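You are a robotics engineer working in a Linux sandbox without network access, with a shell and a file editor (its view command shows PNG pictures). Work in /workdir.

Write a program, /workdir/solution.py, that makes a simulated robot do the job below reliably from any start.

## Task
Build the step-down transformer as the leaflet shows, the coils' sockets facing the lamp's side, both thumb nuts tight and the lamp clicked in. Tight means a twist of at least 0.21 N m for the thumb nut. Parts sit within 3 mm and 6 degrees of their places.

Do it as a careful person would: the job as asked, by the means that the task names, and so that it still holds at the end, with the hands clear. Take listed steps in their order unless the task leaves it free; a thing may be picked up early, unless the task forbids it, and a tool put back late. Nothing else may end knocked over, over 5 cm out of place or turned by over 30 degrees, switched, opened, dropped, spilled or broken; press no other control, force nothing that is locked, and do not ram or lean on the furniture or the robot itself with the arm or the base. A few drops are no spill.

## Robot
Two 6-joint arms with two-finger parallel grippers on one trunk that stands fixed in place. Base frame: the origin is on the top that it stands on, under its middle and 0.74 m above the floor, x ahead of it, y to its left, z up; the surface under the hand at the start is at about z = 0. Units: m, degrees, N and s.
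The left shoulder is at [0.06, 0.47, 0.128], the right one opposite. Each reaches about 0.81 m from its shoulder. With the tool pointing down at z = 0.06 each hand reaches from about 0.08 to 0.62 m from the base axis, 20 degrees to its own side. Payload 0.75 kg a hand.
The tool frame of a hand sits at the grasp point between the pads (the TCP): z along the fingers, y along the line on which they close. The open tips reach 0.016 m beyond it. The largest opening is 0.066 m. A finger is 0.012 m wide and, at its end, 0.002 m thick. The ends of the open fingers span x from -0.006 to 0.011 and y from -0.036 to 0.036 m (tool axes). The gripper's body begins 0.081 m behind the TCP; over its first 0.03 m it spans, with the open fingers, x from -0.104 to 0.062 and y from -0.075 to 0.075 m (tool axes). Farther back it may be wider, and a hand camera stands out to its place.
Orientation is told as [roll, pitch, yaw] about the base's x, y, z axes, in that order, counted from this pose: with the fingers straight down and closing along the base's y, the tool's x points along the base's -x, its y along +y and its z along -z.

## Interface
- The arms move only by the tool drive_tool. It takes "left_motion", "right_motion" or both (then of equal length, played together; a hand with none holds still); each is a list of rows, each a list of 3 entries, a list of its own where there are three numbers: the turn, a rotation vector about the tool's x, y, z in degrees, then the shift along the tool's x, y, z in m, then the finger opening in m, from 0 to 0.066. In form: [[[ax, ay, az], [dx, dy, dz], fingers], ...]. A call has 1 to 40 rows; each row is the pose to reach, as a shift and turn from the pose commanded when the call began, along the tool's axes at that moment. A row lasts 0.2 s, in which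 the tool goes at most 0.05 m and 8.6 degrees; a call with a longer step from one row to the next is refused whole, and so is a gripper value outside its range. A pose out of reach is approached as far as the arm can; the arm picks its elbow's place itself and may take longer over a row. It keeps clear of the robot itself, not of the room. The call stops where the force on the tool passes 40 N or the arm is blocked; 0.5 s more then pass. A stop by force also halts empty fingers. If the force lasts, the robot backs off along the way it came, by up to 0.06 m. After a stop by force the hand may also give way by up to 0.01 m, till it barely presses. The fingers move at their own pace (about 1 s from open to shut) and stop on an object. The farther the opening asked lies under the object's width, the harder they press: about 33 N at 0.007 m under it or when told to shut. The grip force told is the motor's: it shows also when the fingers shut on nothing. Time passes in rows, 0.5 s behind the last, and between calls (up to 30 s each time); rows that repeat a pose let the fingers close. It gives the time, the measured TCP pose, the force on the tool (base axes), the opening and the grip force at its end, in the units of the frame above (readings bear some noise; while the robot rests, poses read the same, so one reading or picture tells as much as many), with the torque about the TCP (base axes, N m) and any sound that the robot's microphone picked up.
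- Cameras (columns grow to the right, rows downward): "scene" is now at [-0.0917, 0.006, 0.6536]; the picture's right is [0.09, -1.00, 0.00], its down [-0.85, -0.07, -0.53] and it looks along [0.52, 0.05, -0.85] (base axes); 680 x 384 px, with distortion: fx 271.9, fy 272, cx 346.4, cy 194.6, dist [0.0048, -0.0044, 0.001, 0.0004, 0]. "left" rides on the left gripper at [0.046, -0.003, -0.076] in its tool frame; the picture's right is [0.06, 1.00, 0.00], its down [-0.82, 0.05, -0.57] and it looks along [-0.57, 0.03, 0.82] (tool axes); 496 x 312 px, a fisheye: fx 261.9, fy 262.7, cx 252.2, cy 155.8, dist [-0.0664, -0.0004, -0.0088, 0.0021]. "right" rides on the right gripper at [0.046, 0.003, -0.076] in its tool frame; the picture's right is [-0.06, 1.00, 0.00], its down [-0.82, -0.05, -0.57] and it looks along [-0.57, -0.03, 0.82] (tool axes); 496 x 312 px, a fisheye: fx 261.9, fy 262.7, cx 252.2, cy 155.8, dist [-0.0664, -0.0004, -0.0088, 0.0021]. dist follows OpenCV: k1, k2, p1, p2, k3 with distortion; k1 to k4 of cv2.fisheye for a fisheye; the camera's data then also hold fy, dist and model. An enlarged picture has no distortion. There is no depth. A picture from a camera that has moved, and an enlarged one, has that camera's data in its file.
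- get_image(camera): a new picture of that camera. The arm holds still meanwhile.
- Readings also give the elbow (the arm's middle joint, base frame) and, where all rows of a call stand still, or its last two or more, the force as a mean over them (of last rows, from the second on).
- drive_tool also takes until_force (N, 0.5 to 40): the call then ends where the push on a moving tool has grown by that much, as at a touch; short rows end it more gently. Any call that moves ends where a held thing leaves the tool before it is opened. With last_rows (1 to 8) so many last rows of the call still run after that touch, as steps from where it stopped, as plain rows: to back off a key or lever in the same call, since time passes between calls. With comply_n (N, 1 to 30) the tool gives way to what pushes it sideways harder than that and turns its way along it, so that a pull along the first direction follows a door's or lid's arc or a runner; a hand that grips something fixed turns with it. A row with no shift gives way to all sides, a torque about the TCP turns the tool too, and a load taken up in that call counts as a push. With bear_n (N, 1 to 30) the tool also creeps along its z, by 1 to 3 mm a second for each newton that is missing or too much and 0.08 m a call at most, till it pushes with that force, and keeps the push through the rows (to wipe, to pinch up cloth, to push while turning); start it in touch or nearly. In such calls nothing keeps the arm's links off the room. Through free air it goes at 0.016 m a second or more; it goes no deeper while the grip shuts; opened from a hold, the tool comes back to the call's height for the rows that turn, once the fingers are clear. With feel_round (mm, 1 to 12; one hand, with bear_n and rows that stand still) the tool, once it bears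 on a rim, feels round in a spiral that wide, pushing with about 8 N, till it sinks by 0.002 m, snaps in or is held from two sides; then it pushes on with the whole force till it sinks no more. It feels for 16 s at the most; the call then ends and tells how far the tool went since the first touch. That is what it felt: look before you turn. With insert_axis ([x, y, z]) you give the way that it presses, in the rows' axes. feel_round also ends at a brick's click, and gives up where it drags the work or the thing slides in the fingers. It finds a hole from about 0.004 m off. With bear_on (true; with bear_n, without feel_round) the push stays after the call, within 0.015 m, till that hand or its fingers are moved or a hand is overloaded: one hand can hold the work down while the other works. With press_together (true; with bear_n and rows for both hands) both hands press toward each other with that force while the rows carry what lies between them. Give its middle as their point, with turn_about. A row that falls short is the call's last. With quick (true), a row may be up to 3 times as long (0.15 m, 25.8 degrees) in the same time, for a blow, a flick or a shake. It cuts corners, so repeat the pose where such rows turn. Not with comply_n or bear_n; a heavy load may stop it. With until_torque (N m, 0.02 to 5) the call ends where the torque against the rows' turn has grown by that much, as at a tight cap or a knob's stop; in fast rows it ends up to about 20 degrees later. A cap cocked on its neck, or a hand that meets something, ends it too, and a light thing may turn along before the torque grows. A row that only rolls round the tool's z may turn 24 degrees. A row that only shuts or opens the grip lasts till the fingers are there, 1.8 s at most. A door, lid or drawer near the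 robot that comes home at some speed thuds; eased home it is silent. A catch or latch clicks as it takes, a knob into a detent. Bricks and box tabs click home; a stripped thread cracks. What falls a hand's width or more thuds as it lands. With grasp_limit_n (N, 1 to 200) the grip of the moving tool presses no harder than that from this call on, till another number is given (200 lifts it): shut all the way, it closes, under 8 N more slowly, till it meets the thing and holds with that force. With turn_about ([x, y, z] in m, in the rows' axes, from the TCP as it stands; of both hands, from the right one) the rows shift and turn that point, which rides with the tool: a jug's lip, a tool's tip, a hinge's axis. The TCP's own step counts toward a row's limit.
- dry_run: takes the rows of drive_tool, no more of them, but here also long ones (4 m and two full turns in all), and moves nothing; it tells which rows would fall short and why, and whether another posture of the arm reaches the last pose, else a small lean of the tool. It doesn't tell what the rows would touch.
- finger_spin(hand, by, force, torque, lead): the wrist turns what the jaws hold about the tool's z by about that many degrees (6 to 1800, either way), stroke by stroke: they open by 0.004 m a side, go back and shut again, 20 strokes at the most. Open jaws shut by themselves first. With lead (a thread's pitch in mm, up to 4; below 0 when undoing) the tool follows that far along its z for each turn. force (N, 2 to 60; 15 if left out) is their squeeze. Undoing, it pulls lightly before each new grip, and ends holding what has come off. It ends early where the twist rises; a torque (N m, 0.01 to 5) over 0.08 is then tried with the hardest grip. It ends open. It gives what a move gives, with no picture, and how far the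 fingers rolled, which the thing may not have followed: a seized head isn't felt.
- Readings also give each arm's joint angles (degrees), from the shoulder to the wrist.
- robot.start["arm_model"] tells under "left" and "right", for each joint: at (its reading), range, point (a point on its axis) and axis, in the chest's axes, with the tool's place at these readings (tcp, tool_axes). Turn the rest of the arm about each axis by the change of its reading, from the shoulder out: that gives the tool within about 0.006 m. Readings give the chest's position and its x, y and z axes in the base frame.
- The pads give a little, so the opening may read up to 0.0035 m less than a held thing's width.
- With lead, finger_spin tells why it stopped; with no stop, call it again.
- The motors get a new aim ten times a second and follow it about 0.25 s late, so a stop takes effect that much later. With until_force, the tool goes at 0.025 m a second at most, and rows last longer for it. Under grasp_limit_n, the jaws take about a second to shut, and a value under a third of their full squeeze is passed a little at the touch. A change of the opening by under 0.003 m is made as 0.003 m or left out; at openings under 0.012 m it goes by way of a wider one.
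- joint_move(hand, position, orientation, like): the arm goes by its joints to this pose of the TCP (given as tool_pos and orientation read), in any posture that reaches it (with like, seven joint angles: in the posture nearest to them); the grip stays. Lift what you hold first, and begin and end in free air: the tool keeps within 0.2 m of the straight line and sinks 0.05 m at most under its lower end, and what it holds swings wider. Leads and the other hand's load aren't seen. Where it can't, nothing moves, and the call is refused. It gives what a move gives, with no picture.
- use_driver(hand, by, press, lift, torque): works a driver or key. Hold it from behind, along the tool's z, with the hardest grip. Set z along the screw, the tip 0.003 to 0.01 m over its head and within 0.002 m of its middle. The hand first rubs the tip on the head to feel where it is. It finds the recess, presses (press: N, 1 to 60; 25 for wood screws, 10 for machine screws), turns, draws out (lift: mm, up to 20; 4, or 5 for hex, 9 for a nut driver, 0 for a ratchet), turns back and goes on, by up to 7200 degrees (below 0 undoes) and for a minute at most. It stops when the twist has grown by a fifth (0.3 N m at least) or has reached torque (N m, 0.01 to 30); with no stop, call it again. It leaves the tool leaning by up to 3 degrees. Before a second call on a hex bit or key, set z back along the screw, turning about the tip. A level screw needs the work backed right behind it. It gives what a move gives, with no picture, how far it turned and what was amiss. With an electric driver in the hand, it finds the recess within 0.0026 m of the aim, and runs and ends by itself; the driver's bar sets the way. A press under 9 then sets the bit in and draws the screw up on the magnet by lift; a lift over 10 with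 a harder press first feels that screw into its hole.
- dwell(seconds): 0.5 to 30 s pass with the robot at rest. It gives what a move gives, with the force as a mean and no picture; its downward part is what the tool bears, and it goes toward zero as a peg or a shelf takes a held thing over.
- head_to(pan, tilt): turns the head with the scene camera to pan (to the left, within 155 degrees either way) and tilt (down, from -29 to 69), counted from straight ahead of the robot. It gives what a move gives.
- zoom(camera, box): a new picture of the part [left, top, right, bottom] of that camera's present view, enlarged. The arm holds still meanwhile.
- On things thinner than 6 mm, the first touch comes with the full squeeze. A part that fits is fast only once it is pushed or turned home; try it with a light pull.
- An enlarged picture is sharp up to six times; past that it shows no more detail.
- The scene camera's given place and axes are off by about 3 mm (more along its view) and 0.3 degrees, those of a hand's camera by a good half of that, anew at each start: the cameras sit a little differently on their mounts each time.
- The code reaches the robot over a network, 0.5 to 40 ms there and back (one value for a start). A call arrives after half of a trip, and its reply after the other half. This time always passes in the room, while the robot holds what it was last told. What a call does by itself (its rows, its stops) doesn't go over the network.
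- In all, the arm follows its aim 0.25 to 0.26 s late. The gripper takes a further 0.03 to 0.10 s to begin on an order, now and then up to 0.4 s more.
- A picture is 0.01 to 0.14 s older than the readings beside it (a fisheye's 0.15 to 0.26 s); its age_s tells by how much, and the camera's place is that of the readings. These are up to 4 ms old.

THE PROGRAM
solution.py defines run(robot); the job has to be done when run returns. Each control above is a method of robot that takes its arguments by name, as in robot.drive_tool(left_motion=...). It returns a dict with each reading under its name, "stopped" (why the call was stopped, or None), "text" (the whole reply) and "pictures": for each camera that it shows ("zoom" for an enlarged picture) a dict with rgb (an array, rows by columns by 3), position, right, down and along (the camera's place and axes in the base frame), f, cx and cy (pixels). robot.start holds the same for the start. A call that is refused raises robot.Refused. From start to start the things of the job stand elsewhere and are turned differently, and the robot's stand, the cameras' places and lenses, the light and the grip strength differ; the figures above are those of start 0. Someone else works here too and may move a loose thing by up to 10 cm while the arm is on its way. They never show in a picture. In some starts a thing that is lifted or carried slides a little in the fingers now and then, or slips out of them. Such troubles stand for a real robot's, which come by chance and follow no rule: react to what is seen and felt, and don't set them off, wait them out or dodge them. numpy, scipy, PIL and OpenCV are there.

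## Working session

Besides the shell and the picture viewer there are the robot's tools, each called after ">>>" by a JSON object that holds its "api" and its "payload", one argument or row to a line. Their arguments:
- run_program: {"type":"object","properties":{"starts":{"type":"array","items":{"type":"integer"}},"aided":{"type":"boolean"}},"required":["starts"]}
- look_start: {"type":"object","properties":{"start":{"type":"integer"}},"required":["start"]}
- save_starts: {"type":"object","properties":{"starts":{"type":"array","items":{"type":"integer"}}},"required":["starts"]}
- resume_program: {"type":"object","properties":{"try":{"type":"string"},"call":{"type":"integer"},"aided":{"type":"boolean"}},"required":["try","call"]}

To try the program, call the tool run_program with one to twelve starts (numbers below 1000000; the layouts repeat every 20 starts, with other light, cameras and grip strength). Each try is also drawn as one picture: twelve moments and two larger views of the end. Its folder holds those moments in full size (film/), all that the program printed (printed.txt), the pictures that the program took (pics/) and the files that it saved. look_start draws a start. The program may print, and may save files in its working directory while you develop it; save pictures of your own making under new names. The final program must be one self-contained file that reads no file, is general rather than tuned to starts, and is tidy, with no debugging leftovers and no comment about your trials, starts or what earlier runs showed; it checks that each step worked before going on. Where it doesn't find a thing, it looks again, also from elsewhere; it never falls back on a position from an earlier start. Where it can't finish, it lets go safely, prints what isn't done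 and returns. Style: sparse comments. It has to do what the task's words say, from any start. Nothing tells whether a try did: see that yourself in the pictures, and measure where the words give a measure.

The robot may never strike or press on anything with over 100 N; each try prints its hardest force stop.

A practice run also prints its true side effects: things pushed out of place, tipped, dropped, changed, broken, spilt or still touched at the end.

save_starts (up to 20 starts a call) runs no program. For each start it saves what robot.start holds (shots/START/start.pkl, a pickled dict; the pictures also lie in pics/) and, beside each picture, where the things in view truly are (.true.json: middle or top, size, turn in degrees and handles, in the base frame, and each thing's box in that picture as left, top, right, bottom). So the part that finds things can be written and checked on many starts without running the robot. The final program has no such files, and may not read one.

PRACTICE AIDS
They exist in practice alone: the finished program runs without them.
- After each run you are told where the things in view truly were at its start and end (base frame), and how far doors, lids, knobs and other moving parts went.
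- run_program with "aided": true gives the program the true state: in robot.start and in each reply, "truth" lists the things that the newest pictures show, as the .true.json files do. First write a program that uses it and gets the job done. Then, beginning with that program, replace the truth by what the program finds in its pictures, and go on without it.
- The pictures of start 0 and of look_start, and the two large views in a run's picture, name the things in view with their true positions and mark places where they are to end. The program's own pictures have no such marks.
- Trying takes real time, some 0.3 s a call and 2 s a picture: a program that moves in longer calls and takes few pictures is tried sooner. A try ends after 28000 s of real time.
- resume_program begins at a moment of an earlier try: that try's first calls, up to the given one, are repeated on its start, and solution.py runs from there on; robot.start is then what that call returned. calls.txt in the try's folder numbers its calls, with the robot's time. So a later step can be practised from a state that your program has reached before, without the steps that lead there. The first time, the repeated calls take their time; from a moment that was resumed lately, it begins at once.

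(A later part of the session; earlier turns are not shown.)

View /workdir/runs/040_start205/film.png

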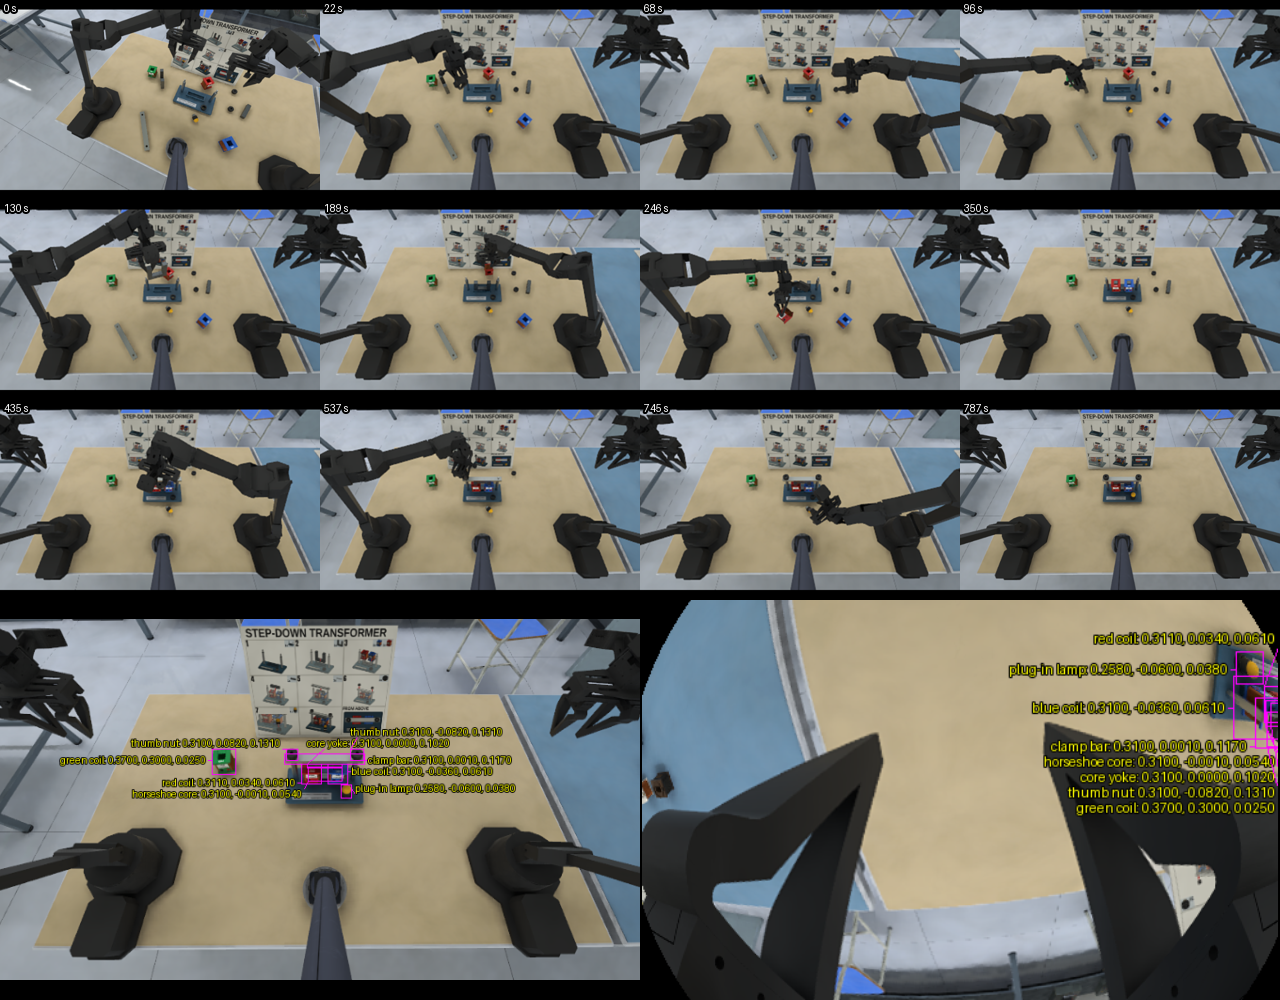

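```bash
cd /workdir && ls runs/040_start205; ls runs/040_start205/film; tail -30 runs/040_start205/printed.txt; sed -n 1,700p solution.py
```

```text
calls.txt
film
film.png
pics
printed.txt
solution.py
00_0s.png
01_22s.png
02_68s.png
03_96s.png
04_130s.png
05_189s.png
06_246s.png
07_350s.png
08_435s.png
09_537s.png
10_745s.png
11_787s.png
Trying the core again: the left arm was stopped: stopped in row 5 (left hand): the held thing left the tool; the commanded pose is now the measured one.
Trying the red coil again: the right arm was stopped: stopped in row 6 (right hand): the held thing left the tool; the commanded pose is now the measured one.
The left thumb nut is tight at 0.38 N m.
The right thumb nut is tight at 0.44 N m.
The lamp clicked in.
The transformer is built.
"""Builds the step-down transformer: finds the parts by their edges and colours, and fits them to the foot one by one."""
import contextlib
import itertools
from collections import namedtuple
from functools import cached_property

import cv2
import numpy as np
from scipy.optimize import least_squares
from scipy.spatial import ConvexHull
from scipy.spatial.transform import Rotation

MM = 0.001
DEG = np.pi / 180
X, Y, Z = np.eye(3)


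# ---------------------------------------------------------------- poses

def pose(R=None, p=(0, 0, 0)):
    T = np.eye(4)
    if R is not None:
        T[:3, :3] = R
    T[:3, 3] = p
    return T


def rot(v):
    return cv2.Rodrigues(np.asarray(v, float))[0]


def rotvec(R):
    return Rotation.from_matrix(R[:3, :3]).as_rotvec()


def shift(x=0.0, y=0.0, z=0.0):
    return pose(None, (x, y, z))


def turn(axis, angle):
    return pose(rot(np.asarray(axis, float) * angle))


def flat(x, y, yaw, z=0.0):
    return pose(rot(Z * yaw), (x, y, z))


def twist(v):
    return pose(rot(v[3:6]), v[:3])


def offset_of(T):
    return np.r_[T[:3, 3], rotvec(T)]


def inv(T):
    return pose(T[:3, :3].T, -T[:3, :3].T @ T[:3, 3])


def nudge(T, v):
    """T shifted by v[:3] and turned about its own origin by v[3:], both in the outer axes."""
    return pose(rot(v[3:6]) @ T[:3, :3], T[:3, 3] + v[:3])


def about(point, motion):
    """The motion, made about that point instead of the origin."""
    return shift(*point) @ motion @ shift(*-point)


def gap_to(A, B):
    """The nudge that takes A to B."""
    return np.r_[B[:3, 3] - A[:3, 3], rotvec(B[:3, :3] @ A[:3, :3].T)]


def apply(T, P):
    return np.asarray(P, float) @ T[:3, :3].T + T[:3, 3]


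def norm(v):
    return float(np.linalg.norm(v))


def unit(v):
    return v / np.maximum(np.linalg.norm(v, axis=-1, keepdims=True), 1e-12)


# ---------------------------------------------------------------- shapes

class Shape:
    """Edges that show in a picture, and convex solids that hide them. Built in mm, kept in m.

    paint(x, y, z) names the colour of a spot, and pad is the room to be kept round the shape."""

    def __init__(self, name, paint=None, spacing=5, pad=0):
        self.name, self.paint, self.spacing, self.pad = name, paint, spacing * MM, pad * MM
        self.lines, self.rings, self.cones, self.solids, self.hulls = [], [], [], [], []

    def line(self, a, b, weight=1.0):
        self.lines.append((np.array(a, float) * MM, np.array(b, float) * MM, weight))

    def loop(self, points, weight=1.0):
        for a, b in zip(points, points[1:] + points[:1]):
            self.line(a, b, weight)

    def rect(self, hx, hy, z, at=(0, 0), weight=1.0):
        self.loop([(at[0] + i * hx, at[1] + j * hy, z) for i, j in ((-1, -1), (1, -1), (1, 1), (-1, 1))], weight)

    def uprights(self, hx, hy, z0, z1, at=(0, 0), weight=1.0):
        for i, j in itertools.product((-1, 1), repeat=2):
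            x, y = at[0] + i * hx, at[1] + j * hy
            self.line((x, y, z0), (x, y, z1), weight)

    def ring(self, r, z, at=(0, 0), weight=1.0):
        self.rings.append((np.array([at[0], at[1], z]) * MM, r * MM, weight))

    def solid(self, points):
        points = np.array(points, float) * MM
        hull = ConvexHull(points)
        self.solids.append(np.unique(np.round(hull.equations, 7), axis=0))
        self.hulls.append(points[hull.vertices])

    def block(self, xs, ys, zs):
        self.solid(list(itertools.product(xs, ys, zs)))

    def round(self, profile, at=(0, 0), weight=1.0):
        """A convex turned body from (radius, height) pairs."""
        for (r0, z0), (r1, z1) in zip(profile, profile[1:]):
            if weight:
                self.cones.append((np.array(at) * MM, r0 * MM, z0 * MM, r1 * MM, z1 * MM, weight))
        around = np.arange(16) * np.pi / 8
        self.solid([(at[0] + r * np.cos(a), at[1] + r * np.sin(a), z) for r, z in profile for a in around])

    def outline(self, eye, step, counts=None):
        """Points along the edges as seen from the eye, with their directions and weights."""
        lines = list(self.lines)
        for at, r0, z0, r1, z1, weight in self.cones:
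            off = eye[:2] - at
            reach = (r0 + (r1 - r0) * (eye[2] - z0) / (z1 - z0)) / max(norm(off), 1e-9)
            for side in (-1, 1):
                a = np.arctan2(off[1], off[0]) + side * np.arccos(np.clip(reach, -1, 1))
                d = np.array([np.cos(a), np.sin(a)])
                lines.append((np.r_[at + r0 * d, z0], np.r_[at + r1 * d, z1], weight * (abs(reach) < 0.95)))
        if counts is None:
            counts = [max(1, int(norm(b - a) / step)) for a, b, _ in lines]
            counts += [max(12, int(2 * np.pi * r / step)) for _, r, _ in self.rings]
        P, D, W = [], [], []
        for (a, b, weight), n in zip(lines, counts):
            P.append(a + (np.arange(n)[:, None] + 1) / (n + 1) * (b - a))
            D.append(np.tile(unit(b - a), (n, 1)))
            W.append(np.full(n, weight))
        for (c, r, weight), n in zip(self.rings, counts[len(lines):]):
            a = np.arange(n) * 2 * np.pi / n
            P.append(c + r * np.c_[np.cos(a), np.sin(a), 0 * a])
            D.append(np.c_[-np.sin(a), np.cos(a), 0 * a])
            W.append(np.full(n, weight))
        return np.vstack(P), np.vstack(D), np.concatenate(W), counts

    @cached_property
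    def corners(self):
        return np.vstack(self.hulls)

    @cached_property
    def bounds(self):
        return self.corners.min(0), self.corners.max(0)

    @cached_property
    def centre(self):
        return sum(self.bounds) / 2

    @cached_property
    def radius(self):
        return np.linalg.norm(self.corners - self.centre, axis=1).max()

    @cached_property
    def skin(self):
        """Points spread over the surface."""
        rims, faces = [], []
        for points in self.hulls:
            for a, b, c in points[ConvexHull(points).simplices]:
                n = int(max(norm(a - b), norm(b - c), norm(c - a)) / self.spacing * 1.5) + 1
                i, j = (m.ravel() for m in np.mgrid[:n + 1, :n + 1])
                P = a + np.outer(i / n, b - a) + np.outer(j / n, c - a)
                rims.append(P[(i + j <= n) & (i * j * (n - i - j) == 0)])
                faces.append(P[(i + j < n) & (i * j > 0)])
        P = np.vstack([self.corners] + rims + faces)
        P = P[np.unique(np.floor(P / self.spacing + 0.37).astype(int), axis=0, return_index=True)[1]]
        return P[self.distance(P) > -0.3 * MM]

    @cached_property
    def spots(self):
        """Surface points whose colour is known, their normals, and those colours."""
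        P = self.skin[np.random.default_rng(0).permutation(len(self.skin))]
        paints = np.array([self.paint(*p / MM) or '' for p in P])
        P, paints = P[paints != ''][:400], paints[paints != ''][:400]
        normals = [self.distance(P + 0.1 * MM * axis) - self.distance(P - 0.1 * MM * axis) for axis in (X, Y, Z)]
        return P, unit(np.column_stack(normals)), paints

    def distance(self, P):
        """A lower bound of each point's distance from the solids; below 0 inside."""
        return np.min([(P @ s[:, :3].T + s[:, 3]).max(1) for s in self.solids], axis=0)

    def hides(self, P, eye, skin=0.25 * MM):
        """Which of the points lie behind one of the solids, as seen from the eye."""
        hidden = np.zeros(len(P), bool)
        ray, to_centre = P - eye, self.centre - eye
        t = np.clip(ray @ to_centre / (ray * ray).sum(1), 0, 1)
        near = np.flatnonzero(np.linalg.norm(t[:, None] * ray - to_centre, axis=1) < self.radius)
        for planes in self.solids if len(near) else ():
            at_eye = planes[:, :3] @ eye + planes[:, 3] + skin
            if at_eye.max() < 0.012:
                continue
            at_point = P[near] @ planes[:, :3].T + planes[:, 3] + skin
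            rate = at_eye - at_point
            t = -at_point / np.where(np.abs(rate) < 1e-12, 1e-12, rate)
            enter = np.where(rate < 0, t, 0).max(1)
            leave = np.where(rate >= 0, t, 1).min(1)
            hidden[near] |= np.maximum(enter, 0) < np.minimum(leave, 1)
        return hidden


def room(moving, still, enough=0.03):
    """The least gap between two lists of (shape, pose), told up to 'enough'."""
    least = enough
    for shape, T in moving:
        centre = apply(T, shape.centre)
        for other, S in still:
            pad, (low, high) = shape.pad + other.pad, other.bounds
            c = (centre - S[:3, 3]) @ S[:3, :3]
            if norm(c - np.clip(c, low, high)) - shape.radius - pad < least:
                P = apply(inv(S) @ T, shape.skin)
                P = P[((P > low - least - pad) & (P < high + least + pad)).all(1)]
                if len(P):
                    least = min(least, other.distance(P).min() - pad)
    return least


# The foot's x runs to the right and its y away from the lamp's side; so do the parts' once they are built in.
PLATE_TOP, ROW_Y, POST_X, POST_TOP, STUD_TOP = 16, 15, 82, 112, 132
SOCKET, SOCKET_TOP = (60, -37), 27
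SIGNS = (-1, 1)


def foot_shape():
    def paint(x, y, z):
        if abs(x + 35) < 58 and abs(y + 41) < 14:
            return 'pale' if abs(x + 35) < 52 and abs(y + 41) < 8 else None
        return 'teal' if z < 29 and np.hypot(x - SOCKET[0], y - SOCKET[1]) > 18 else None

    s, h = Shape('foot', paint), PLATE_TOP
    s.rect(106, 56, h, weight=0.25)
    for z, i in itertools.product((6, 12), SIGNS):
        s.line((i * 110, -56, z), (i * 110, 56, z))
        s.line((-106, i * 60, z), (106, i * 60, z))
    s.solid([(i * x, j * y, z) for i in SIGNS for j in SIGNS for x, y, z in
             ((106, 56, h), (110, 56, 12), (106, 60, 12), (110, 56, 6), (106, 60, 6), (106, 56, 0))])
    s.rect(55.1, 11.1, h + 0.2, (-35, -40.9))
    for hx, hy, z, weight in ((52, 17, 28, 1), (52, 17, h, 0.6), (45.5, 10.5, 26, 1), (47.5, 12.5, 28, 0.3)):
        s.rect(hx, hy, z, (0, ROW_Y), weight)
    for i in SIGNS:
        wall = ((6.5, h), (6.5, 28), (2, 28), (0, 26), (0, h))
        s.solid([(i * (45.5 + d), ROW_Y + y, z) for y in (-17, 17) for d, z in wall])
        s.solid([(x, ROW_Y + i * (10.5 + d), z) for x in (-45.5, 45.5) for d, z in wall])
        at = (i * POST_X, ROW_Y)
        hexagon = [(at[0] + 8 * np.cos(a), ROW_Y + 8 * np.sin(a)) for a in np.arange(6) * np.pi / 3]
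        for x, y in hexagon:
            s.line((x, y, h + 8), (x, y, POST_TOP - 1))
        s.loop([(x, y, POST_TOP - 1) for x, y in hexagon])
        s.solid([(x, y, z) for x, y in hexagon for z in (h, POST_TOP - 1)])
        s.round([(4, POST_TOP - 1), (4, STUD_TOP - 2), (3, STUD_TOP)], at)
        s.ring(3, STUD_TOP, at, 0.7)
    s.ring(9.25, SOCKET_TOP, SOCKET)
    s.ring(15.4, SOCKET_TOP - 1, SOCKET)
    s.ring(15.4, h, SOCKET, 0.7)
    for a in np.arange(10) * np.pi / 5:
        s.solid([(SOCKET[0] + r * np.cos(b), SOCKET[1] + r * np.sin(b), z) for b in (a, a + np.pi / 5)
                 for r, z in ((9.7, h), (9.7, SOCKET_TOP), (15.4, h), (15.4, SOCKET_TOP - 1))])
    return s


def core_shape():
    s = Shape('core', lambda x, y, z: 'steel')
    half = [(45, 0), (45, 75.5), (25, 75.5), (25, 20)]
    profile = half + [(-x, z) for x, z in half[::-1]]
    for y in (-10, 10):
        s.loop([(x, y, z) for x, z in profile])
    for x, z in profile:
        s.line((x, -10, z), (x, 10, z))
    s.block((-45, 45), (-10, 10), (0, 20))
    for i in SIGNS:
        s.block((i * 25, i * 45), (-10, 10), (0, 75.5))
    return s


def coil_shape(colour):
    s = Shape(colour + ' coil', lambda x, y, z: colour if abs(z - 25) > 19 else 'copper' if y > -20 else None)
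    for z, i in itertools.product((0, 50), SIGNS):
        down = 1 if z else -1
        lip = [(d, z - down * depth) for d, depth in ((25, 5), (25, 0), (12.6, 0), (10.6, 2), (10.6, 5))]
        s.solid([(i * d, y, h) for y in (-25, 25) for d, h in lip])
        s.solid([(x, i * d, h) for x in (-25, 25) for d, h in lip])
        s.line((i * 23.4, -18, z - down * 5), (i * 23.4, 18, z - down * 5))
    for z, down in ((0, -1), (50, 1)):
        s.rect(25, 25, z)
        s.rect(25, 25, z - down * 5)
        s.uprights(25, 25, z, z - down * 5)
        s.rect(10.6, 10.6, z - down * 2)
        s.rect(12.6, 12.6, z, weight=0.3)
        s.line((-18, 23.4, z - down * 5), (18, 23.4, z - down * 5))
    s.solid([(i * x, j * y, z) for i in SIGNS for j in SIGNS for x, y in ((23.4, 20), (20, 23.4)) for z in (5, 45)])
    s.loop([(-15.1, -25.2, 26.8), (15.1, -25.2, 26.8), (15.1, -25.2, 43.1), (-15.1, -25.2, 43.1)])
    return s


def bar_shape(name, hx, hy, height, colour):
    s = Shape(name, lambda x, y, z: colour)
    s.rect(hx, hy, 0)
    s.rect(hx, hy, height)
    s.uprights(hx, hy, 0, height)
    s.block((-hx, hx), (-hy, hy), (0, height))
    return s


def clamp_shape():
    s = bar_shape('clamp bar', 100, 12, 10, 'alloy')
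    for i, z in itertools.product(SIGNS, (0, 10)):
        s.ring(4.75, z, (i * POST_X, 0))
    return s


def nut_shape(name):
    s = Shape(name, lambda x, y, z: 'black' if z > 5.1 or np.hypot(x, y) > 11 else None, spacing=3)
    s.round([(14.9, 5.9), (14.9, 17)], weight=0.4)
    s.round([(9.5, 0), (9.5, 5)], weight=0.6)
    s.round([(13.9, 5), (14.9, 5.9), (14.9, 17), (13.9, 18)], weight=0)
    for r, z, weight in ((14.9, 5.9, 0.8), (14.9, 17, 0.8), (13.9, 18, 0.4), (4.37, 18, 1.5), (4.37, 0, 1.5), (9.5, 0, 0.4)):
        s.ring(r, z, weight=weight)
    return s


def lamp_shape():
    s = Shape('lamp', lambda x, y, z: 'yellow' if z > 29 else 'black' if 11 < z < 27 else None, spacing=3)
    s.round([(8, 0), (9, 1.1), (9, 10.5)])
    s.round([(11.9, 10.5), (13.35, 12), (13.35, 26.6), (11.9, 28)])
    s.round([(12.4, 28), (12.4, 35), (8.85, 41), (0.5, 43)])
    for r, z, weight in ((8, 0, 0.4), (9, 1.1, 0.5), (9, 10.5, 1), (11.9, 10.5, 0.4), (13.35, 12, 0.7), (13.35, 26.6, 0.5),
                         (12.4, 28, 1), (8.85, 41, 0.5)):
        s.ring(r, z, weight=weight)
    return s


def leaflet_shape():
    """A board that leans back on a stand; its origin is under the middle of its lower edge."""
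    def at(x, up):
        return x, up * np.sin(31 * DEG), 3 + up * np.cos(31 * DEG)

    def paint(x, y, z):
        if y < 0.6 * z + 1:
            return 'black' if 78 < x < 192 and 15 < z < 68 else 'pale'

    s = Shape('leaflet', paint, spacing=15, pad=6)
    corners = [at(-210, 0), at(210, 0), at(210, 301), at(-210, 301)]
< truncated lines 386-440 >
...32), (40, 300)), ((-22, 85), (-32, 32), (275, 325))]}
    shapes = {}
    for frame, blocks in boxes.items():
        shapes[frame] = Shape('arm', spacing=9 if frame == 6 else 14, pad=3 if frame == 6 else 6)
        for block in blocks:
            shapes[frame].block(*block)
    return shapes


# ---------------------------------------------------------------- fitting shapes to pictures

# Colours as boxes in (lightness, red over blue, green over both), each as a logarithm over the table's colour.
PAINTS = {'red': ((-2.2, 0.2), (0.4, 3), (-3, -0.2)), 'blue': ((-2.2, 0.2), (-3, -0.98), (-1, 0.15)),
          'green': ((-2.2, 0.2), (-3, -0.1), (0.28, 3)), 'yellow': ((-1.3, 0.6), (0.45, 3), (0.1, 3)),
          'copper': ((-1.8, 0.1), (0.35, 3), (-0.3, 0.15)), 'teal': ((-1.7, -0.2), (-1.08, -0.5), (-0.15, 0.15)),
          'black': ((-4, -0.8), (-0.52, 0.1), (-0.17, 0.1)), 'steel': ((-1.2, -0.25), (-0.52, -0.04), (-0.13, 0.08)),
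          'alloy': ((-0.75, 0.3), (-0.48, -0.1), (-0.13, 0.08)), 'pale': ((-0.4, 1), (-0.52, -0.13), (-0.15, 0.1)),
          'table': ((-0.6, 0.5), (-0.11, 0.15), (-0.08, 0.08))}


class View:
    """A picture without distortion, with the pose that its camera is told to have (T) and truly has (eye)."""

    def __init__(self, pic, longest_f=np.inf):
        scale = min(1.0, longest_f / pic['f'])
        self.rgb = cv2.resize(np.asarray(pic['rgb']), None, fx=scale, fy=scale, interpolation=cv2.INTER_AREA)
        self.h, self.w = self.rgb.shape[:2]
        self.f, self.c = scale * pic['f'], scale * (np.array([pic['cx'], pic['cy']]) + 0.5) - 0.5
        u, _, vt = np.linalg.svd(np.column_stack([pic['right'], pic['down'], pic['along']]))
        self.T = self.eye = pose(u @ vt, pic['position'])
        self.maps, self.hiders, self.table = {}, [], None

    def shed(self):
        """Frees the memory of all that was worked out from the picture."""
        self.maps = {}
        for name in ('img', 'tones'):
            vars(self).pop(name, None)
        return self

    def project(self, P):
        return self.c + self.f * P[..., :2] / np.maximum(P[..., 2:], 1e-3)

    def pixel(self, P):
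        return self.project(apply(inv(self.eye), P))

    def ground(self, uv, z=0.0):
        """Where the rays through these pixels meet the level z; NaN where they don't."""
        uv = np.asarray(uv, float)
        rays = np.concatenate([(uv - self.c) / self.f, np.ones(uv.shape[:-1] + (1,))], -1) @ self.eye[:3, :3].T
        return self.eye[:3, 3] + rays * (z - self.eye[2, 3]) / np.where(rays[..., 2:] < -0.1, rays[..., 2:], np.nan)

    def cover(self, things):
        """The pixels that these (shape, pose) fill."""
        mask, near = np.zeros((self.h, self.w), np.uint8), 0.015
        for shape, T in things:
            to_cam = inv(self.eye) @ T
            for points in shape.hulls:
                C = apply(to_cam, points)
                a, b = C[C[:, 2] > near], C[C[:, 2] <= near]
                if len(a):
                    cut = a[:, None] + (b - a[:, None]) * ((a[:, 2:] - near) / (a[:, 2:] - b[:, 2]))[..., None]
                    uv = np.clip(self.project(np.vstack([a, cut.reshape(-1, 3)])), -30000, 30000)
                    cv2.fillConvexPoly(mask, cv2.convexHull(np.round(uv).astype(np.int32)), 1)
        return mask

    @cached_property
    def img(self):
        return cv2.GaussianBlur(np.sqrt(self.rgb.astype(np.float32) / 255 + 0.02), (0, 0), 0.7)

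    @cached_property
    def tones(self):
        r, g, b = np.log(cv2.GaussianBlur(self.rgb.astype(np.float32), (0, 0), 1.0) + 12).transpose(2, 0, 1)
        return np.dstack([(r + g + b) / 3, r - b, g - (r + b) / 2])

    def ink(self, paint):
        """How well each pixel goes with the paint."""
        if paint not in self.maps:
            low, high = np.array(PAINTS[paint], np.float32).T
            tones = self.tones - self.table
            inside = np.minimum(tones - low, high - tones) / np.array([0.2, 0.08, 0.06], np.float32)
            self.maps[paint] = np.clip(inside.min(2) + 0.5, 0, 1)
        return self.maps[paint]

    def inside(self, uv, margin=3):
        return (uv > margin).all(-1) & (uv < (self.w - 1 - margin, self.h - 1 - margin)).all(-1)

    def sample(self, uv, img=None):
        uv = np.asarray(uv, np.float32)
        grid = uv.reshape(len(uv), -1, 2)
        out = cv2.remap(self.img if img is None else img, grid[..., 0], grid[..., 1], cv2.INTER_LINEAR,
                        borderMode=cv2.BORDER_REPLICATE)
        return out.reshape(uv.shape[:-1] + (-1,))

    def edges_across(self, uv, normal, reach, keep=4):
        """The strongest colour steps on a line across each point: their offsets and their strengths."""
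        grain = max(1.0, reach / 7)
        img = cv2.GaussianBlur(self.img, (0, 0), np.sqrt(grain ** 2 - 1)) if grain > 1 else self.img
        s = np.arange(-reach - grain, reach + 1.01 * grain, grain / 2)
        along = grain * normal[:, ::-1] * (1, -1)
        line = uv[:, None] + s[None, :, None] * normal[:, None]
        colours = sum(self.sample(line + k * along[:, None], img) for k in (-1.5, -0.5, 0.5, 1.5)) / 4
        g = np.linalg.norm(colours[:, 2:] - colours[:, :-2], axis=2)
        a, b, c = g[:, :-2], g[:, 1:-1], g[:, 2:]
        peak = np.where((b > a) & (b >= c), b, 0)
        best = np.argsort(-peak, axis=1)[:, :keep]
        a, b, c, peak = (np.take_along_axis(m, best, 1) for m in (a, b, c, peak))
        offset = s[2:-2][best] + grain / 4 * np.clip((a - c) / np.minimum(a - 2 * b + c, -1e-9), -1, 1)
        return offset, peak ** 2 / (peak ** 2 + 0.02 ** 2) * (peak > 0.008)

    def edge_maps(self, blur):
        """How much of an edge there is at each pixel, from 0 to 255, for twelve directions."""
        if blur not in self.maps:
            img = cv2.GaussianBlur(self.img, (0, 0), 0.8)
            gx, gy = (cv2.Sobel(img, cv2.CV_32F, i, 1 - i) / 8 for i in (1, 0))
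            xx, xy, yy = (gx * gx).sum(2), (gx * gy).sum(2), (gy * gy).sum(2)
            energy = xx + yy
            sharp = np.sqrt(energy)
            ridge = np.clip((sharp - cv2.GaussianBlur(sharp, (0, 0), 3.0)), 0, None)
            strength = ridge / (ridge + 0.008)
            maps = []
            for a in np.arange(12) * np.pi / 12:
                share = (xx * np.cos(a) ** 2 + xy * np.sin(2 * a) + yy * np.sin(a) ** 2) / (energy + 1e-9)
                m = (strength * share ** 6).astype(np.float32)
                size = 2 * int(blur / 2) + 1
                m = cv2.GaussianBlur(cv2.dilate(m, np.ones((size, size))), (0, 0), blur / 2)
                maps.append(cv2.convertScaleAbs(m, alpha=255))
            self.maps[blur] = maps
        return self.maps[blur]


def unhidden(P, eye, shape, T, hiders):
    """The indices of those of the shape's points that the eye, given in the shape's frame, can see."""
    ok = np.flatnonzero(~shape.hides(P, eye))
    for other, T_other in hiders:
        if other is not shape and len(ok):
            there = inv(T_other) @ T
            ok = ok[~other.hides(apply(there, P[ok]), apply(there, eye))]
    return ok


def seen_edges(view, eye_pose, shape, T, hiders=(), spacing=5):
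    """Edge points of the shape that show in the view: their places, pixels, normals and weights."""
    to_cam = inv(eye_pose) @ T
    eye = inv(to_cam)[:3, 3]
    P, D, W, _ = shape.outline(eye, spacing * max(norm(eye - shape.centre), 0.05) / view.f)
    C = apply(to_cam, P)
    uv = view.project(C)
    along = view.project(C + 1e-4 * D @ to_cam[:3, :3].T) - uv
    length = np.linalg.norm(along, axis=1) * C[:, 2] / view.f / 1e-4
    ok = np.flatnonzero((C[:, 2] > 0.02) & view.inside(uv) & (W > 0) & (length > 0.15))
    ok = ok[unhidden(P[ok], eye, shape, T, hiders)]
    return P[ok], uv[ok], unit(along[ok])[:, ::-1] * (1, -1), W[ok] * np.minimum(length[ok], 1)


def seen_spots(view, eye_pose, shape, T, hiders=()):
    """The pixels of the shape's painted spots that show in the view, and their paints. Faces seen at a slant mirror the table."""
    to_cam = inv(eye_pose) @ T
    (P, normals, paints), eye = shape.spots, inv(to_cam)[:3, 3]
    C = apply(to_cam, P)
    ok = np.flatnonzero((C[:, 2] > 0.02) & view.inside(view.project(C)) & ((unit(eye - P) * normals).sum(1) > 0.35))
    ok = ok[unhidden(P[ok], eye, shape, T, hiders)]
    return view.project(C[ok]), paints[ok]


def paint_match(view, shape, T, hiders=()):
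    uv, paints = seen_spots(view, view.eye, shape, T, hiders)
    return float(np.mean([view.ink(p)[v, u] for (u, v), p in zip(np.round(uv).astype(int), paints)] or [0]))


def white_marks(view, shape, T):
    """How much white there is where a coil at T has its number and its label."""
    number = [(x, y, 50.1) for x in range(-8, 9, 2) for y in (-21, -19, -17, -15)]
    label = [(x, -25.3, z) for x in range(-12, 13, 3) for z in (29, 33, 37, 41)]
    eye, total = apply(inv(T), view.eye[:3, 3]), 0.0
    for P, normal, darkest, most in ((np.array(number) * MM, Z, -0.55, 0.4), (np.array(label) * MM, -Y, -0.75, 0.2)):
        uv = view.pixel(apply(T, P[unhidden(P, eye, shape, T, view.hiders)]))
        if unit(eye - P.mean(0)) @ normal > 0.25 and view.inside(uv).any():
            least = np.log(view.sample(uv[view.inside(uv)], view.rgb).min(-1) + 12.0) - view.table[0]
            total += np.clip(least - darkest, -0.1, most).sum()
    return total


def laminations(view, shape, T):
    """How plainly the edges of sheets 2 mm thick show where a yoke at T has them."""
    eye, across, total = apply(inv(T), view.eye[:3, 3]), np.arange(-30, 31) * 0.25 * MM, 0.0
    patches = [((x, 0, 9.9 + i * 10), i * Z, X) for x in (-30, -10, 10, 30) for i in SIGNS]
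    patches += [((i * 45, 0, 10), i * X, Z) for i in SIGNS]
    for centre, normal, along in patches:
        P = np.array(centre) * MM + np.arange(-4, 5)[:, None, None] * MM * along + across[:, None] * Y
        uv = view.pixel(apply(T, P))
        if unit(eye - P[4, 30]) @ normal > 0.5 and view.inside(uv).all() and len(unhidden(P[4], eye, shape, T, view.hiders)) > 55:
            tones = np.log(view.sample(uv, view.rgb).mean((0, 2)) + 12)
            ripple = abs((tones - tones.mean()) * np.hanning(61) @ np.exp(1j * np.pi * across / MM)) / 15
            total += np.clip(ripple / 0.008 - 1, -1, 1.5)
    return total


def slide(view, eye, things, hiders, reach, blur=4, painted=0.5):
    """Shifts the things' edges and paints over the picture; gives the best score, their middle pixel and its shift."""
    step = max(1, blur // 2)
    r = int(np.ceil(reach / step)) * step

    def window(key, uv):
        if (key, r) not in view.maps:
            view.maps[key, r] = np.pad(view.ink(key) if key in PAINTS else view.edge_maps(key[0])[key[1]], r)
        u, v = uv
        return view.maps[key, r][v:v + 2 * r + 1:step, u:u + 2 * r + 1:step]

    hiders = list(things) + list(hiders)
    found = [seen_edges(view, eye, shape, T, hiders, spacing=8) for shape, T in things]
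    uv, normal, weight = (np.concatenate([f[i] for f in found]) for i in (1, 2, 3))
    if len(uv) < 5:
        return 0.0, view.c, np.zeros(2)
    bins = np.round(np.arctan2(normal[:, 1], normal[:, 0]) / (np.pi / 12)).astype(int) % 12
    weight = (weight / (weight.sum() + 3) / 255).astype(np.float32)
    score = sum(w * window((blur, b), p) for b, p, w in zip(bins, np.round(uv).astype(int), weight))
    for shape, T in things if painted else ():
        spots, paints = seen_spots(view, eye, shape, T, hiders)
        inks = sum(window(paint, p) for p, paint in zip(np.round(spots).astype(int), paints))
        score = score + painted * inks / (len(spots) + 3) / len(things)
    row, column = np.unravel_index(score.argmax(), score.shape)
    return float(score[row, column]), uv.mean(0), np.array([column, row]) * step - r


class Fit:
    """Finds the numbers x for which the shapes match the pictures.

    scene(x) lists (view, camera pose, [(shape, pose) to fit], [(shape, pose) that only hide])."""

    def __init__(self, scene, sigma, pixels_off, x=None):
        prior = np.diag(np.asarray(sigma) ** -2.0)
        self.x = np.zeros(len(prior)) if x is None else np.array(x, float)
        for reach in (r for r in (16, 11, 7, 5, 3, 2.5) if r <= pixels_off):
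            self.refine(scene, prior, reach)

    def refine(self, scene, prior, reach):
        x, eps = self.x, 1e-6
        varied = [scene(x + eps * e) for e in np.eye(len(x))]
        J, offsets, strengths, weights, groups = [], [], [], [], []
        for i, (view, eye, things, hiders) in enumerate(scene(x)):
            for k, (shape, T) in enumerate(things):
                P, uv, normal, w = seen_edges(view, eye, shape, T, list(things) + list(hiders))
                if len(P) == 0:
                    continue
                moved = [view.project(apply(inv(v[i][1]) @ v[i][2][k][1], P)) for v in varied]
                J.append(np.column_stack([((m - uv) * normal).sum(1) / eps for m in moved]))
                offset, strength = view.edges_across(uv, normal, reach)
                offsets.append(offset), strengths.append(strength), weights.append(w)
                groups += [(i, shape.name)] * len(P)
        self.match, self.points, self.cov = {}, {}, np.linalg.inv(prior)
        if not J:
            return
        J, offsets, strengths, weights = (np.concatenate(m) for m in (J, offsets, strengths, weights))
        dx, rows = np.zeros(len(x)), np.arange(len(J))
        for width in np.geomspace(reach / 2, 0.8 * max(1.0, reach / 7), 7):
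            miss = offsets - (J @ dx)[:, None]
            trust = strengths / (1 + (miss / width) ** 2) ** 2
            pick = trust.argmax(1)
            w = weights * trust[rows, pick] / (2.5 * width) ** 2
            H = J.T @ (J * w[:, None]) + prior
            dx = np.linalg.solve(H, J.T @ (w * offsets[rows, pick]) - prior @ x)
        self.x, self.cov = x + dx, np.linalg.inv(H)
        hit = (strengths * (np.abs(offsets - (J @ dx)[:, None]) < 1.2)).max(1)
        for group in set(groups):
            mine = np.array([g == group for g in groups])
            self.points[group] = weights[mine].sum()
            self.match[group] = (weights * hit)[mine].sum() / weights[mine].sum()

    def quality(self, name=None, view=None):
        """The share of a shape's edge points that lie on an edge, and how many there are."""
        keys = [g for g in self.match if name in (None, g[1]) and view in (None, g[0])]
        n = sum(self.points[g] for g in keys)
        return (sum(self.match[g] * self.points[g] for g in keys) / n if n else 0.0), n


# ---------------------------------------------------------------- the arm's geometry

UPPER_ARM, FOREARM, HAND = np.array([0.0595, 0, 0.3]), 0.3, 0.1998
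LINKS = np.array([[0, 0, 0], [0, 0, 0], UPPER_ARM, [0, 0, FOREARM], [0, 0, 0], [0, 0, 0]])
AXES = np.array([Z, Y, Y, Z, Y, Z])
LOWEST = np.array([-150, -100, 19, -125, 8, -173]) * DEG
HIGHEST = np.array([150, 68, 170, 125, 123, 173]) * DEG
DOWN = np.diag([-1.0, 1, -1])
```

>>> {"api": "run_program", "payload": {
  "starts": [210,211,212,213,214,215,216,217,218,219]
}}

```text
start 210: the program ran to its end; ended at 665 s after 422 calls; force stops 0; side effects: none; picture: runs/041_start210/film.png
truly, at the start (base frame, m): horseshoe core middle [0.145, 0.073, 0.038], turned -87.0 degrees; red coil middle [0.291, 0.264, 0.025], turned 123.0 degrees; blue coil middle [0.141, -0.068, 0.025], turned 97.0 degrees; core yoke middle [0.36, 0.12, 0.01], turned 58.0 degrees; clamp bar middle [0.046, 0.247, 0.005], turned 77.0 degrees; thumb nut middle [0.228, -0.269, 0.009], turned 124.0 degrees; thumb nut middle [0.395, -0.218, 0.009], turned 71.0 degrees; plug-in lamp middle [0.262, -0.157, 0.014], turned -127.0 degrees; leaflet middle [0.529, 0.068, 0.133], turned -90.0 degrees; green coil middle [0.32, 0.35, 0.025], turned -82.0 degrees; transformer foot middle [0.245, 0.05, 0.066], turned -90.0 degrees
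truly, at the end (base frame, m): horseshoe core middle [0.26, 0.05, 0.054], turned -90.0 degrees; red coil middle [0.26, 0.085, 0.061], turned -90.0 degrees; blue coil middle [0.26, 0.015, 0.061], turned -90.0 degrees; core yoke middle [0.26, 0.05, 0.102], turned 90.0 degrees; clamp bar middle [0.261, 0.049, 0.117], turned 90.0 degrees; thumb nut middle [0.26, -0.032, 0.131], turned -68.0 degrees; thumb nut middle [0.26, 0.132, 0.131], turned -42.0 degrees; plug-in lamp middle [0.208, -0.01, 0.038], turned -126.0 degrees; green coil middle [0.32, 0.35, 0.025], turned -82.0 degrees
Trying the left thumb nut again: the left thumb nut is not where it was.
The left thumb nut is tight at 0.41 N m.
The right thumb nut is tight at 0.36 N m.
The lamp clicked in.
The transformer is built.

start 211: the program ran to its end; ended at 663 s after 445 calls; force stops 0; side effects: none; picture: runs/041_start211/film.png
truly, at the start (base frame, m): horseshoe core middle [0.214, 0.06, 0.038], turned -160.0 degrees; red coil middle [0.387, 0.231, 0.025], turned 98.0 degrees; blue coil middle [0.164, -0.077, 0.025], turned 146.0 degrees; core yoke middle [0.398, -0.276, 0.01], turned 16.0 degrees; clamp bar middle [0.1, 0.273, 0.005], turned -134.0 degrees; thumb nut middle [0.444, -0.082, 0.009], turned -160.0 degrees; thumb nut middle [0.163, -0.166, 0.009], turned 96.0 degrees; plug-in lamp middle [0.381, -0.101, 0.014], turned -16.0 degrees; transformer foot middle [0.345, 0.05, 0.066], turned -90.0 degrees; green coil middle [0.42, 0.35, 0.025], turned -82.0 degrees; leaflet middle [0.628, 0.012, 0.133], turned -88.0 degrees
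truly, at the end (base frame, m): horseshoe core middle [0.36, 0.05, 0.054], turned 90.0 degrees; red coil middle [0.361, 0.085, 0.061], turned -90.0 degrees; blue coil middle [0.36, 0.015, 0.061], turned -90.0 degrees; core yoke middle [0.36, 0.051, 0.102], turned 91.0 degrees; clamp bar middle [0.36, 0.05, 0.117], turned -90.0 degrees; thumb nut middle [0.36, 0.132, 0.131], turned 4.0 degrees; thumb nut middle [0.36, -0.032, 0.131], turned -162.0 degrees; plug-in lamp middle [0.308, -0.01, 0.038], turned -171.0 degrees; green coil middle [0.42, 0.35, 0.025], turned -82.0 degrees
The left thumb nut is tight at 0.34 N m.
The right thumb nut is tight at 0.32 N m.
The lamp clicked in.
The transformer is built.

start 212: the program ran to its end; ended at 656 s after 437 calls; force stops 0; side effects: none; picture: runs/041_start212/film.png
truly, at the start (base frame, m): horseshoe core middle [0.278, 0.245, 0.038], turned 60.0 degrees; red coil middle [0.41, 0.149, 0.025], turned 116.0 degrees; blue coil middle [0.195, -0.092, 0.025], turned -30.0 degrees; core yoke middle [0.296, -0.236, 0.01], turned -23.0 degrees; clamp bar middle [0.149, 0.15, 0.005], turned 80.0 degrees; thumb nut middle [0.434, -0.232, 0.009], turned -18.0 degrees; thumb nut middle [0.377, -0.234, 0.009], turned -87.0 degrees; plug-in lamp middle [0.244, 0.078, 0.014], turned -132.0 degrees; transformer foot middle [0.345, -0.05, 0.066], turned -90.0 degrees; green coil middle [0.42, 0.25, 0.025], turned -82.0 degrees; leaflet middle [0.606, -0.063, 0.133], turned -87.0 degrees
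truly, at the end (base frame, m): horseshoe core middle [0.36, -0.05, 0.054], turned 90.0 degrees; red coil middle [0.36, -0.015, 0.061], turned -90.0 degrees; blue coil middle [0.361, -0.085, 0.061], turned -90.0 degrees; core yoke middle [0.36, -0.05, 0.102], turned 90.0 degrees; clamp bar middle [0.361, -0.049, 0.117], turned 90.0 degrees; thumb nut middle [0.36, 0.032, 0.131], turned -126.0 degrees; thumb nut middle [0.36, -0.132, 0.131], turned 35.0 degrees; plug-in lamp middle [0.308, -0.11, 0.038], turned 180.0 degrees; green coil middle [0.42, 0.25, 0.025], turned -82.0 degrees
The left thumb nut is tight at 0.36 N m.
The right thumb nut is tight at 0.33 N m.
The lamp clicked in.
The transformer is built.

start 213: the program ran to its end; ended at 678 s after 446 calls; force stops 0; side effects: none; picture: runs/041_start213/film.png
truly, at the start (base frame, m): horseshoe core middle [0.301, 0.26, 0.038], turned -43.0 degrees; red coil middle [0.415, -0.069, 0.025], turned 114.0 degrees; blue coil middle [0.438, -0.227, 0.025], turned -125.0 degrees; core yoke middle [0.256, -0.135, 0.01], turned 41.0 degrees; clamp bar middle [0.171, 0.281, 0.005], turned 57.0 degrees; thumb nut middle [0.083, -0.027, 0.009], turned 143.0 degrees; thumb nut middle [0.24, -0.345, 0.009], turned -77.0 degrees; plug-in lamp middle [0.168, 0.139, 0.014], turned -147.0 degrees; green coil middle [0.37, 0.35, 0.025], turned -82.0 degrees; transformer foot middle [0.295, 0.05, 0.066], turned -90.0 degrees; leaflet middle [0.576, 0.064, 0.133], turned -91.0 degrees
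truly, at the end (base frame, m): horseshoe core middle [0.31, 0.05, 0.054], turned -90.0 degrees; red coil middle [0.31, 0.085, 0.061], turned -90.0 degrees; blue coil middle [0.31, 0.015, 0.061], turned -90.0 degrees; core yoke middle [0.31, 0.05, 0.102], turned 90.0 degrees; clamp bar middle [0.31, 0.049, 0.117], turned 90.0 degrees; thumb nut middle [0.31, 0.132, 0.131], turned -150.0 degrees; thumb nut middle [0.31, -0.032, 0.131], turned 58.0 degrees; plug-in lamp middle [0.258, -0.01, 0.038], turned -149.0 degrees; green coil middle [0.37, 0.35, 0.025], turned -82.0 degrees
The left thumb nut is tight at 0.36 N m.
The right thumb nut is tight at 0.34 N m.
The lamp clicked in.
The transformer is built.

start 214: the program ran to its end; ended at 680 s after 440 calls; force stops 0; side effects: none; picture: runs/041_start214/film.png
truly, at the start (base frame, m): horseshoe core middle [0.22, -0.01, 0.038], turned -52.0 degrees; red coil middle [0.355, 0.13, 0.025], turned 24.0 degrees; blue coil middle [0.473, -0.158, 0.025], turned 96.0 degrees; core yoke middle [0.412, -0.326, 0.01], turned 138.0 degrees; clamp bar middle [0.233, 0.259, 0.005], turned 114.0 degrees; thumb nut middle [0.263, -0.241, 0.009], turned -175.0 degrees; thumb nut middle [0.494, -0.374, 0.009], turned -66.0 degrees; plug-in lamp middle [0.209, -0.132, 0.014], turned 139.0 degrees; transformer foot middle [0.345, -0.05, 0.066], turned -90.0 degrees; green coil middle [0.42, 0.25, 0.025], turned -82.0 degrees; leaflet middle [0.616, -0.013, 0.133], turned -90.0 degrees
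truly, at the end (base frame, m): horseshoe core middle [0.361, -0.05, 0.054], turned 90.0 degrees; red coil middle [0.361, -0.015, 0.061], turned -90.0 degrees; blue coil middle [0.361, -0.085, 0.061], turned -90.0 degrees; core yoke middle [0.359, -0.05, 0.102], turned 90.0 degrees; clamp bar middle [0.36, -0.05, 0.117], turned -90.0 degrees; thumb nut middle [0.36, 0.032, 0.131], turned -28.0 degrees; thumb nut middle [0.36, -0.132, 0.131], turned 44.0 degrees; plug-in lamp middle [0.308, -0.11, 0.038], turned -179.0 degrees; green coil middle [0.42, 0.25, 0.025], turned -82.0 degrees
The left thumb nut is tight at 0.33 N m.
The right thumb nut is tight at 0.36 N m.
The lamp clicked in.
The transformer is built.

start 215: the program ran to its end; ended at 615 s after 399 calls; force stops 0; side effects: none; picture: runs/041_start215/film.png
truly, at the start (base frame, m): horseshoe core middle [0.407, 0.087, 0.038], turned 91.0 degrees; red coil middle [0.369, 0.225, 0.025], turned 97.0 degrees; blue coil middle [0.355, -0.251, 0.025], turned -119.0 degrees; core yoke middle [0.262, -0.325, 0.01], turned 90.0 degrees; clamp bar middle [0.209, 0.272, 0.005], turned -137.0 degrees; thumb nut middle [0.274, -0.215, 0.009], turned 16.0 degrees; thumb nut middle [0.161, -0.117, 0.009], turned 170.0 degrees; plug-in lamp middle [0.146, 0.027, 0.014], turned 5.0 degrees; transformer foot middle [0.295, 0.0, 0.066], turned -90.0 degrees; leaflet middle [0.572, 0.053, 0.133], turned -92.0 degrees; green coil middle [0.37, 0.3, 0.025], turned -82.0 degrees
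truly, at the end (base frame, m): horseshoe core middle [0.31, 0.0, 0.054], turned -90.0 degrees; red coil middle [0.311, 0.035, 0.061], turned -90.0 degrees; blue coil middle [0.31, -0.035, 0.061], turned -90.0 degrees; core yoke middle [0.31, 0.001, 0.102], turned 90.0 degrees; clamp bar middle [0.309, -0.001, 0.117], turned 90.0 degrees; thumb nut middle [0.31, -0.082, 0.131], turned 142.0 degrees; thumb nut middle [0.31, 0.082, 0.131], turned 12.0 degrees; plug-in lamp middle [0.258, -0.06, 0.038], turned 172.0 degrees; green coil middle [0.37, 0.3, 0.025], turned -82.0 degrees
Trying the left thumb nut again: the left thumb nut is not where it was.
The left thumb nut is tight at 0.41 N m.
The right thumb nut is tight at 0.32 N m.
The lamp clicked in.
The transformer is built.

start 216: the program ran to its end; ended at 722 s after 446 calls; force stops 0; side effects: none; picture: runs/041_start216/film.png
truly, at the start (base frame, m): horseshoe core middle [0.294, 0.31, 0.038], turned -166.0 degrees; red coil middle [0.424, 0.249, 0.025], turned -104.0 degrees; blue coil middle [0.392, -0.16, 0.025], turned 120.0 degrees; core yoke middle [0.091, 0.071, 0.01], turned -85.0 degrees; clamp bar middle [0.087, 0.292, 0.005], turned -157.0 degrees; thumb nut middle [0.311, -0.122, 0.009], turned 120.0 degrees; thumb nut middle [0.326, -0.328, 0.009], turned 168.0 degrees; plug-in lamp middle [0.161, 0.039, 0.014], turned 101.0 degrees; transformer foot middle [0.295, 0.1, 0.066], turned -90.0 degrees; leaflet middle [0.577, 0.108, 0.133], turned -91.0 degrees; green coil middle [0.37, 0.4, 0.025], turned -82.0 degrees
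truly, at the end (base frame, m): horseshoe core middle [0.31, 0.1, 0.054], turned 90.0 degrees; red coil middle [0.31, 0.135, 0.061], turned -90.0 degrees; blue coil middle [0.31, 0.065, 0.061], turned -90.0 degrees; core yoke middle [0.31, 0.099, 0.102], turned 90.0 degrees; clamp bar middle [0.311, 0.1, 0.117], turned 90.0 degrees; thumb nut middle [0.31, 0.182, 0.131], turned 50.0 degrees; thumb nut middle [0.31, 0.018, 0.131], turned 99.0 degrees; plug-in lamp middle [0.258, 0.04, 0.038], turned -156.0 degrees; green coil middle [0.37, 0.4, 0.025], turned -82.0 degrees
The left thumb nut is tight at 0.34 N m.
The right thumb nut is tight at 0.36 N m.
The lamp clicked in.
The transformer is built.

start 217: the program ran to its end; ended at 710 s after 473 calls; force stops 0; side effects: none; picture: runs/041_start217/film.png
truly, at the start (base frame, m): horseshoe core middle [0.09, 0.073, 0.038], turned 169.0 degrees; red coil middle [0.439, 0.121, 0.025], turned 159.0 degrees; blue coil middle [0.132, -0.182, 0.025], turned -172.0 degrees; core yoke middle [0.167, -0.336, 0.01], turned 17.0 degrees; clamp bar middle [0.258, 0.285, 0.005], turned 140.0 degrees; thumb nut middle [0.367, -0.23, 0.009], turned -107.0 degrees; thumb nut middle [0.371, -0.294, 0.009], turned 161.0 degrees; plug-in lamp middle [0.314, -0.332, 0.014], turned -109.0 degrees; green coil middle [0.42, 0.25, 0.025], turned -82.0 degrees; transformer foot middle [0.345, -0.05, 0.066], turned -90.0 degrees; leaflet middle [0.62, -0.024, 0.133], turned -93.0 degrees
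truly, at the end (base frame, m): horseshoe core middle [0.36, -0.05, 0.054], turned 90.0 degrees; red coil middle [0.361, -0.015, 0.061], turned -90.0 degrees; blue coil middle [0.361, -0.085, 0.061], turned -90.0 degrees; core yoke middle [0.36, -0.05, 0.102], turned -90.0 degrees; clamp bar middle [0.361, -0.051, 0.117], turned -90.0 degrees; thumb nut middle [0.36, 0.032, 0.131], turned 78.0 degrees; thumb nut middle [0.36, -0.132, 0.131], turned -84.0 degrees; plug-in lamp middle [0.308, -0.11, 0.038], turned -180.0 degrees; green coil middle [0.42, 0.25, 0.025], turned -82.0 degrees
Trying the left thumb nut again: the left thumb nut is tilted in the fingers.
The left thumb nut is tight at 0.42 N m.
The right thumb nut is tight at 0.33 N m.
The lamp clicked in.
The transformer is built.

start 218: the program ran to its end; ended at 636 s after 410 calls; force stops 0; side effects: none; picture: runs/041_start218/film.png
truly, at the start (base frame, m): horseshoe core middle [0.105, 0.062, 0.038], turned -83.0 degrees; red coil middle [0.449, 0.202, 0.025], turned -94.0 degrees; blue coil middle [0.185, -0.1, 0.025], turned 71.0 degrees; core yoke middle [0.387, -0.132, 0.01], turned 114.0 degrees; clamp bar middle [0.224, 0.282, 0.005], turned -38.0 degrees; thumb nut middle [0.283, -0.362, 0.009], turned -165.0 degrees; thumb nut middle [0.487, -0.235, 0.009], turned 115.0 degrees; plug-in lamp middle [0.18, 0.092, 0.014], turned -145.0 degrees; transformer foot middle [0.345, 0.05, 0.066], turned -90.0 degrees; green coil middle [0.42, 0.35, 0.025], turned -82.0 degrees; leaflet middle [0.614, 0.063, 0.133], turned -91.0 degrees
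truly, at the end (base frame, m): horseshoe core middle [0.36, 0.05, 0.054], turned -90.0 degrees; red coil middle [0.36, 0.085, 0.061], turned -90.0 degrees; blue coil middle [0.361, 0.015, 0.061], turned -90.0 degrees; core yoke middle [0.359, 0.051, 0.102], turned 90.0 degrees; clamp bar middle [0.359, 0.051, 0.117], turned 90.0 degrees; thumb nut middle [0.36, -0.032, 0.131], turned -76.0 degrees; thumb nut middle [0.36, 0.132, 0.131], turned 111.0 degrees; plug-in lamp middle [0.308, -0.01, 0.038], turned 178.0 degrees; green coil middle [0.42, 0.35, 0.025], turned -82.0 degrees
The left thumb nut is tight at 0.39 N m.
The right thumb nut is tight at 0.39 N m.
The lamp clicked in.
The transformer is built.

start 219: the program ran to its end; ended at 691 s after 419 calls; force stops 0; side effects: none; picture: runs/041_start219/film.png
truly, at the start (base frame, m): horseshoe core middle [0.46, 0.089, 0.038], turned 55.0 degrees; red coil middle [0.363, 0.228, 0.025], turned 34.0 degrees; blue coil middle [0.149, -0.118, 0.025], turned -175.0 degrees; core yoke middle [0.479, -0.258, 0.01], turned -61.0 degrees; clamp bar middle [0.242, 0.286, 0.005], turned -92.0 degrees; thumb nut middle [0.403, -0.277, 0.009], turned 165.0 degrees; thumb nut middle [0.311, -0.16, 0.009], turned -19.0 degrees; plug-in lamp middle [0.22, -0.047, 0.014], turned -116.0 degrees; transformer foot middle [0.345, 0.05, 0.066], turned -90.0 degrees; green coil middle [0.42, 0.35, 0.025], turned -82.0 degrees; leaflet middle [0.611, 0.076, 0.133], turned -90.0 degrees
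truly, at the end (base frame, m): horseshoe core middle [0.36, 0.05, 0.054], turned -90.0 degrees; red coil middle [0.36, 0.085, 0.061], turned -90.0 degrees; blue coil middle [0.361, 0.015, 0.061], turned -90.0 degrees; core yoke middle [0.359, 0.051, 0.102], turned 90.0 degrees; clamp bar middle [0.36, 0.05, 0.117], turned 90.0 degrees; thumb nut middle [0.36, -0.032, 0.131], turned 103.0 degrees; thumb nut middle [0.36, 0.132, 0.131], turned -124.0 degrees; plug-in lamp middle [0.308, -0.01, 0.038], turned -179.0 degrees; green coil middle [0.42, 0.35, 0.025], turned -82.0 degrees
The left thumb nut is tight at 0.35 N m.
The right thumb nut is tight at 0.41 N m.
The lamp clicked in.
The transformer is built.
```

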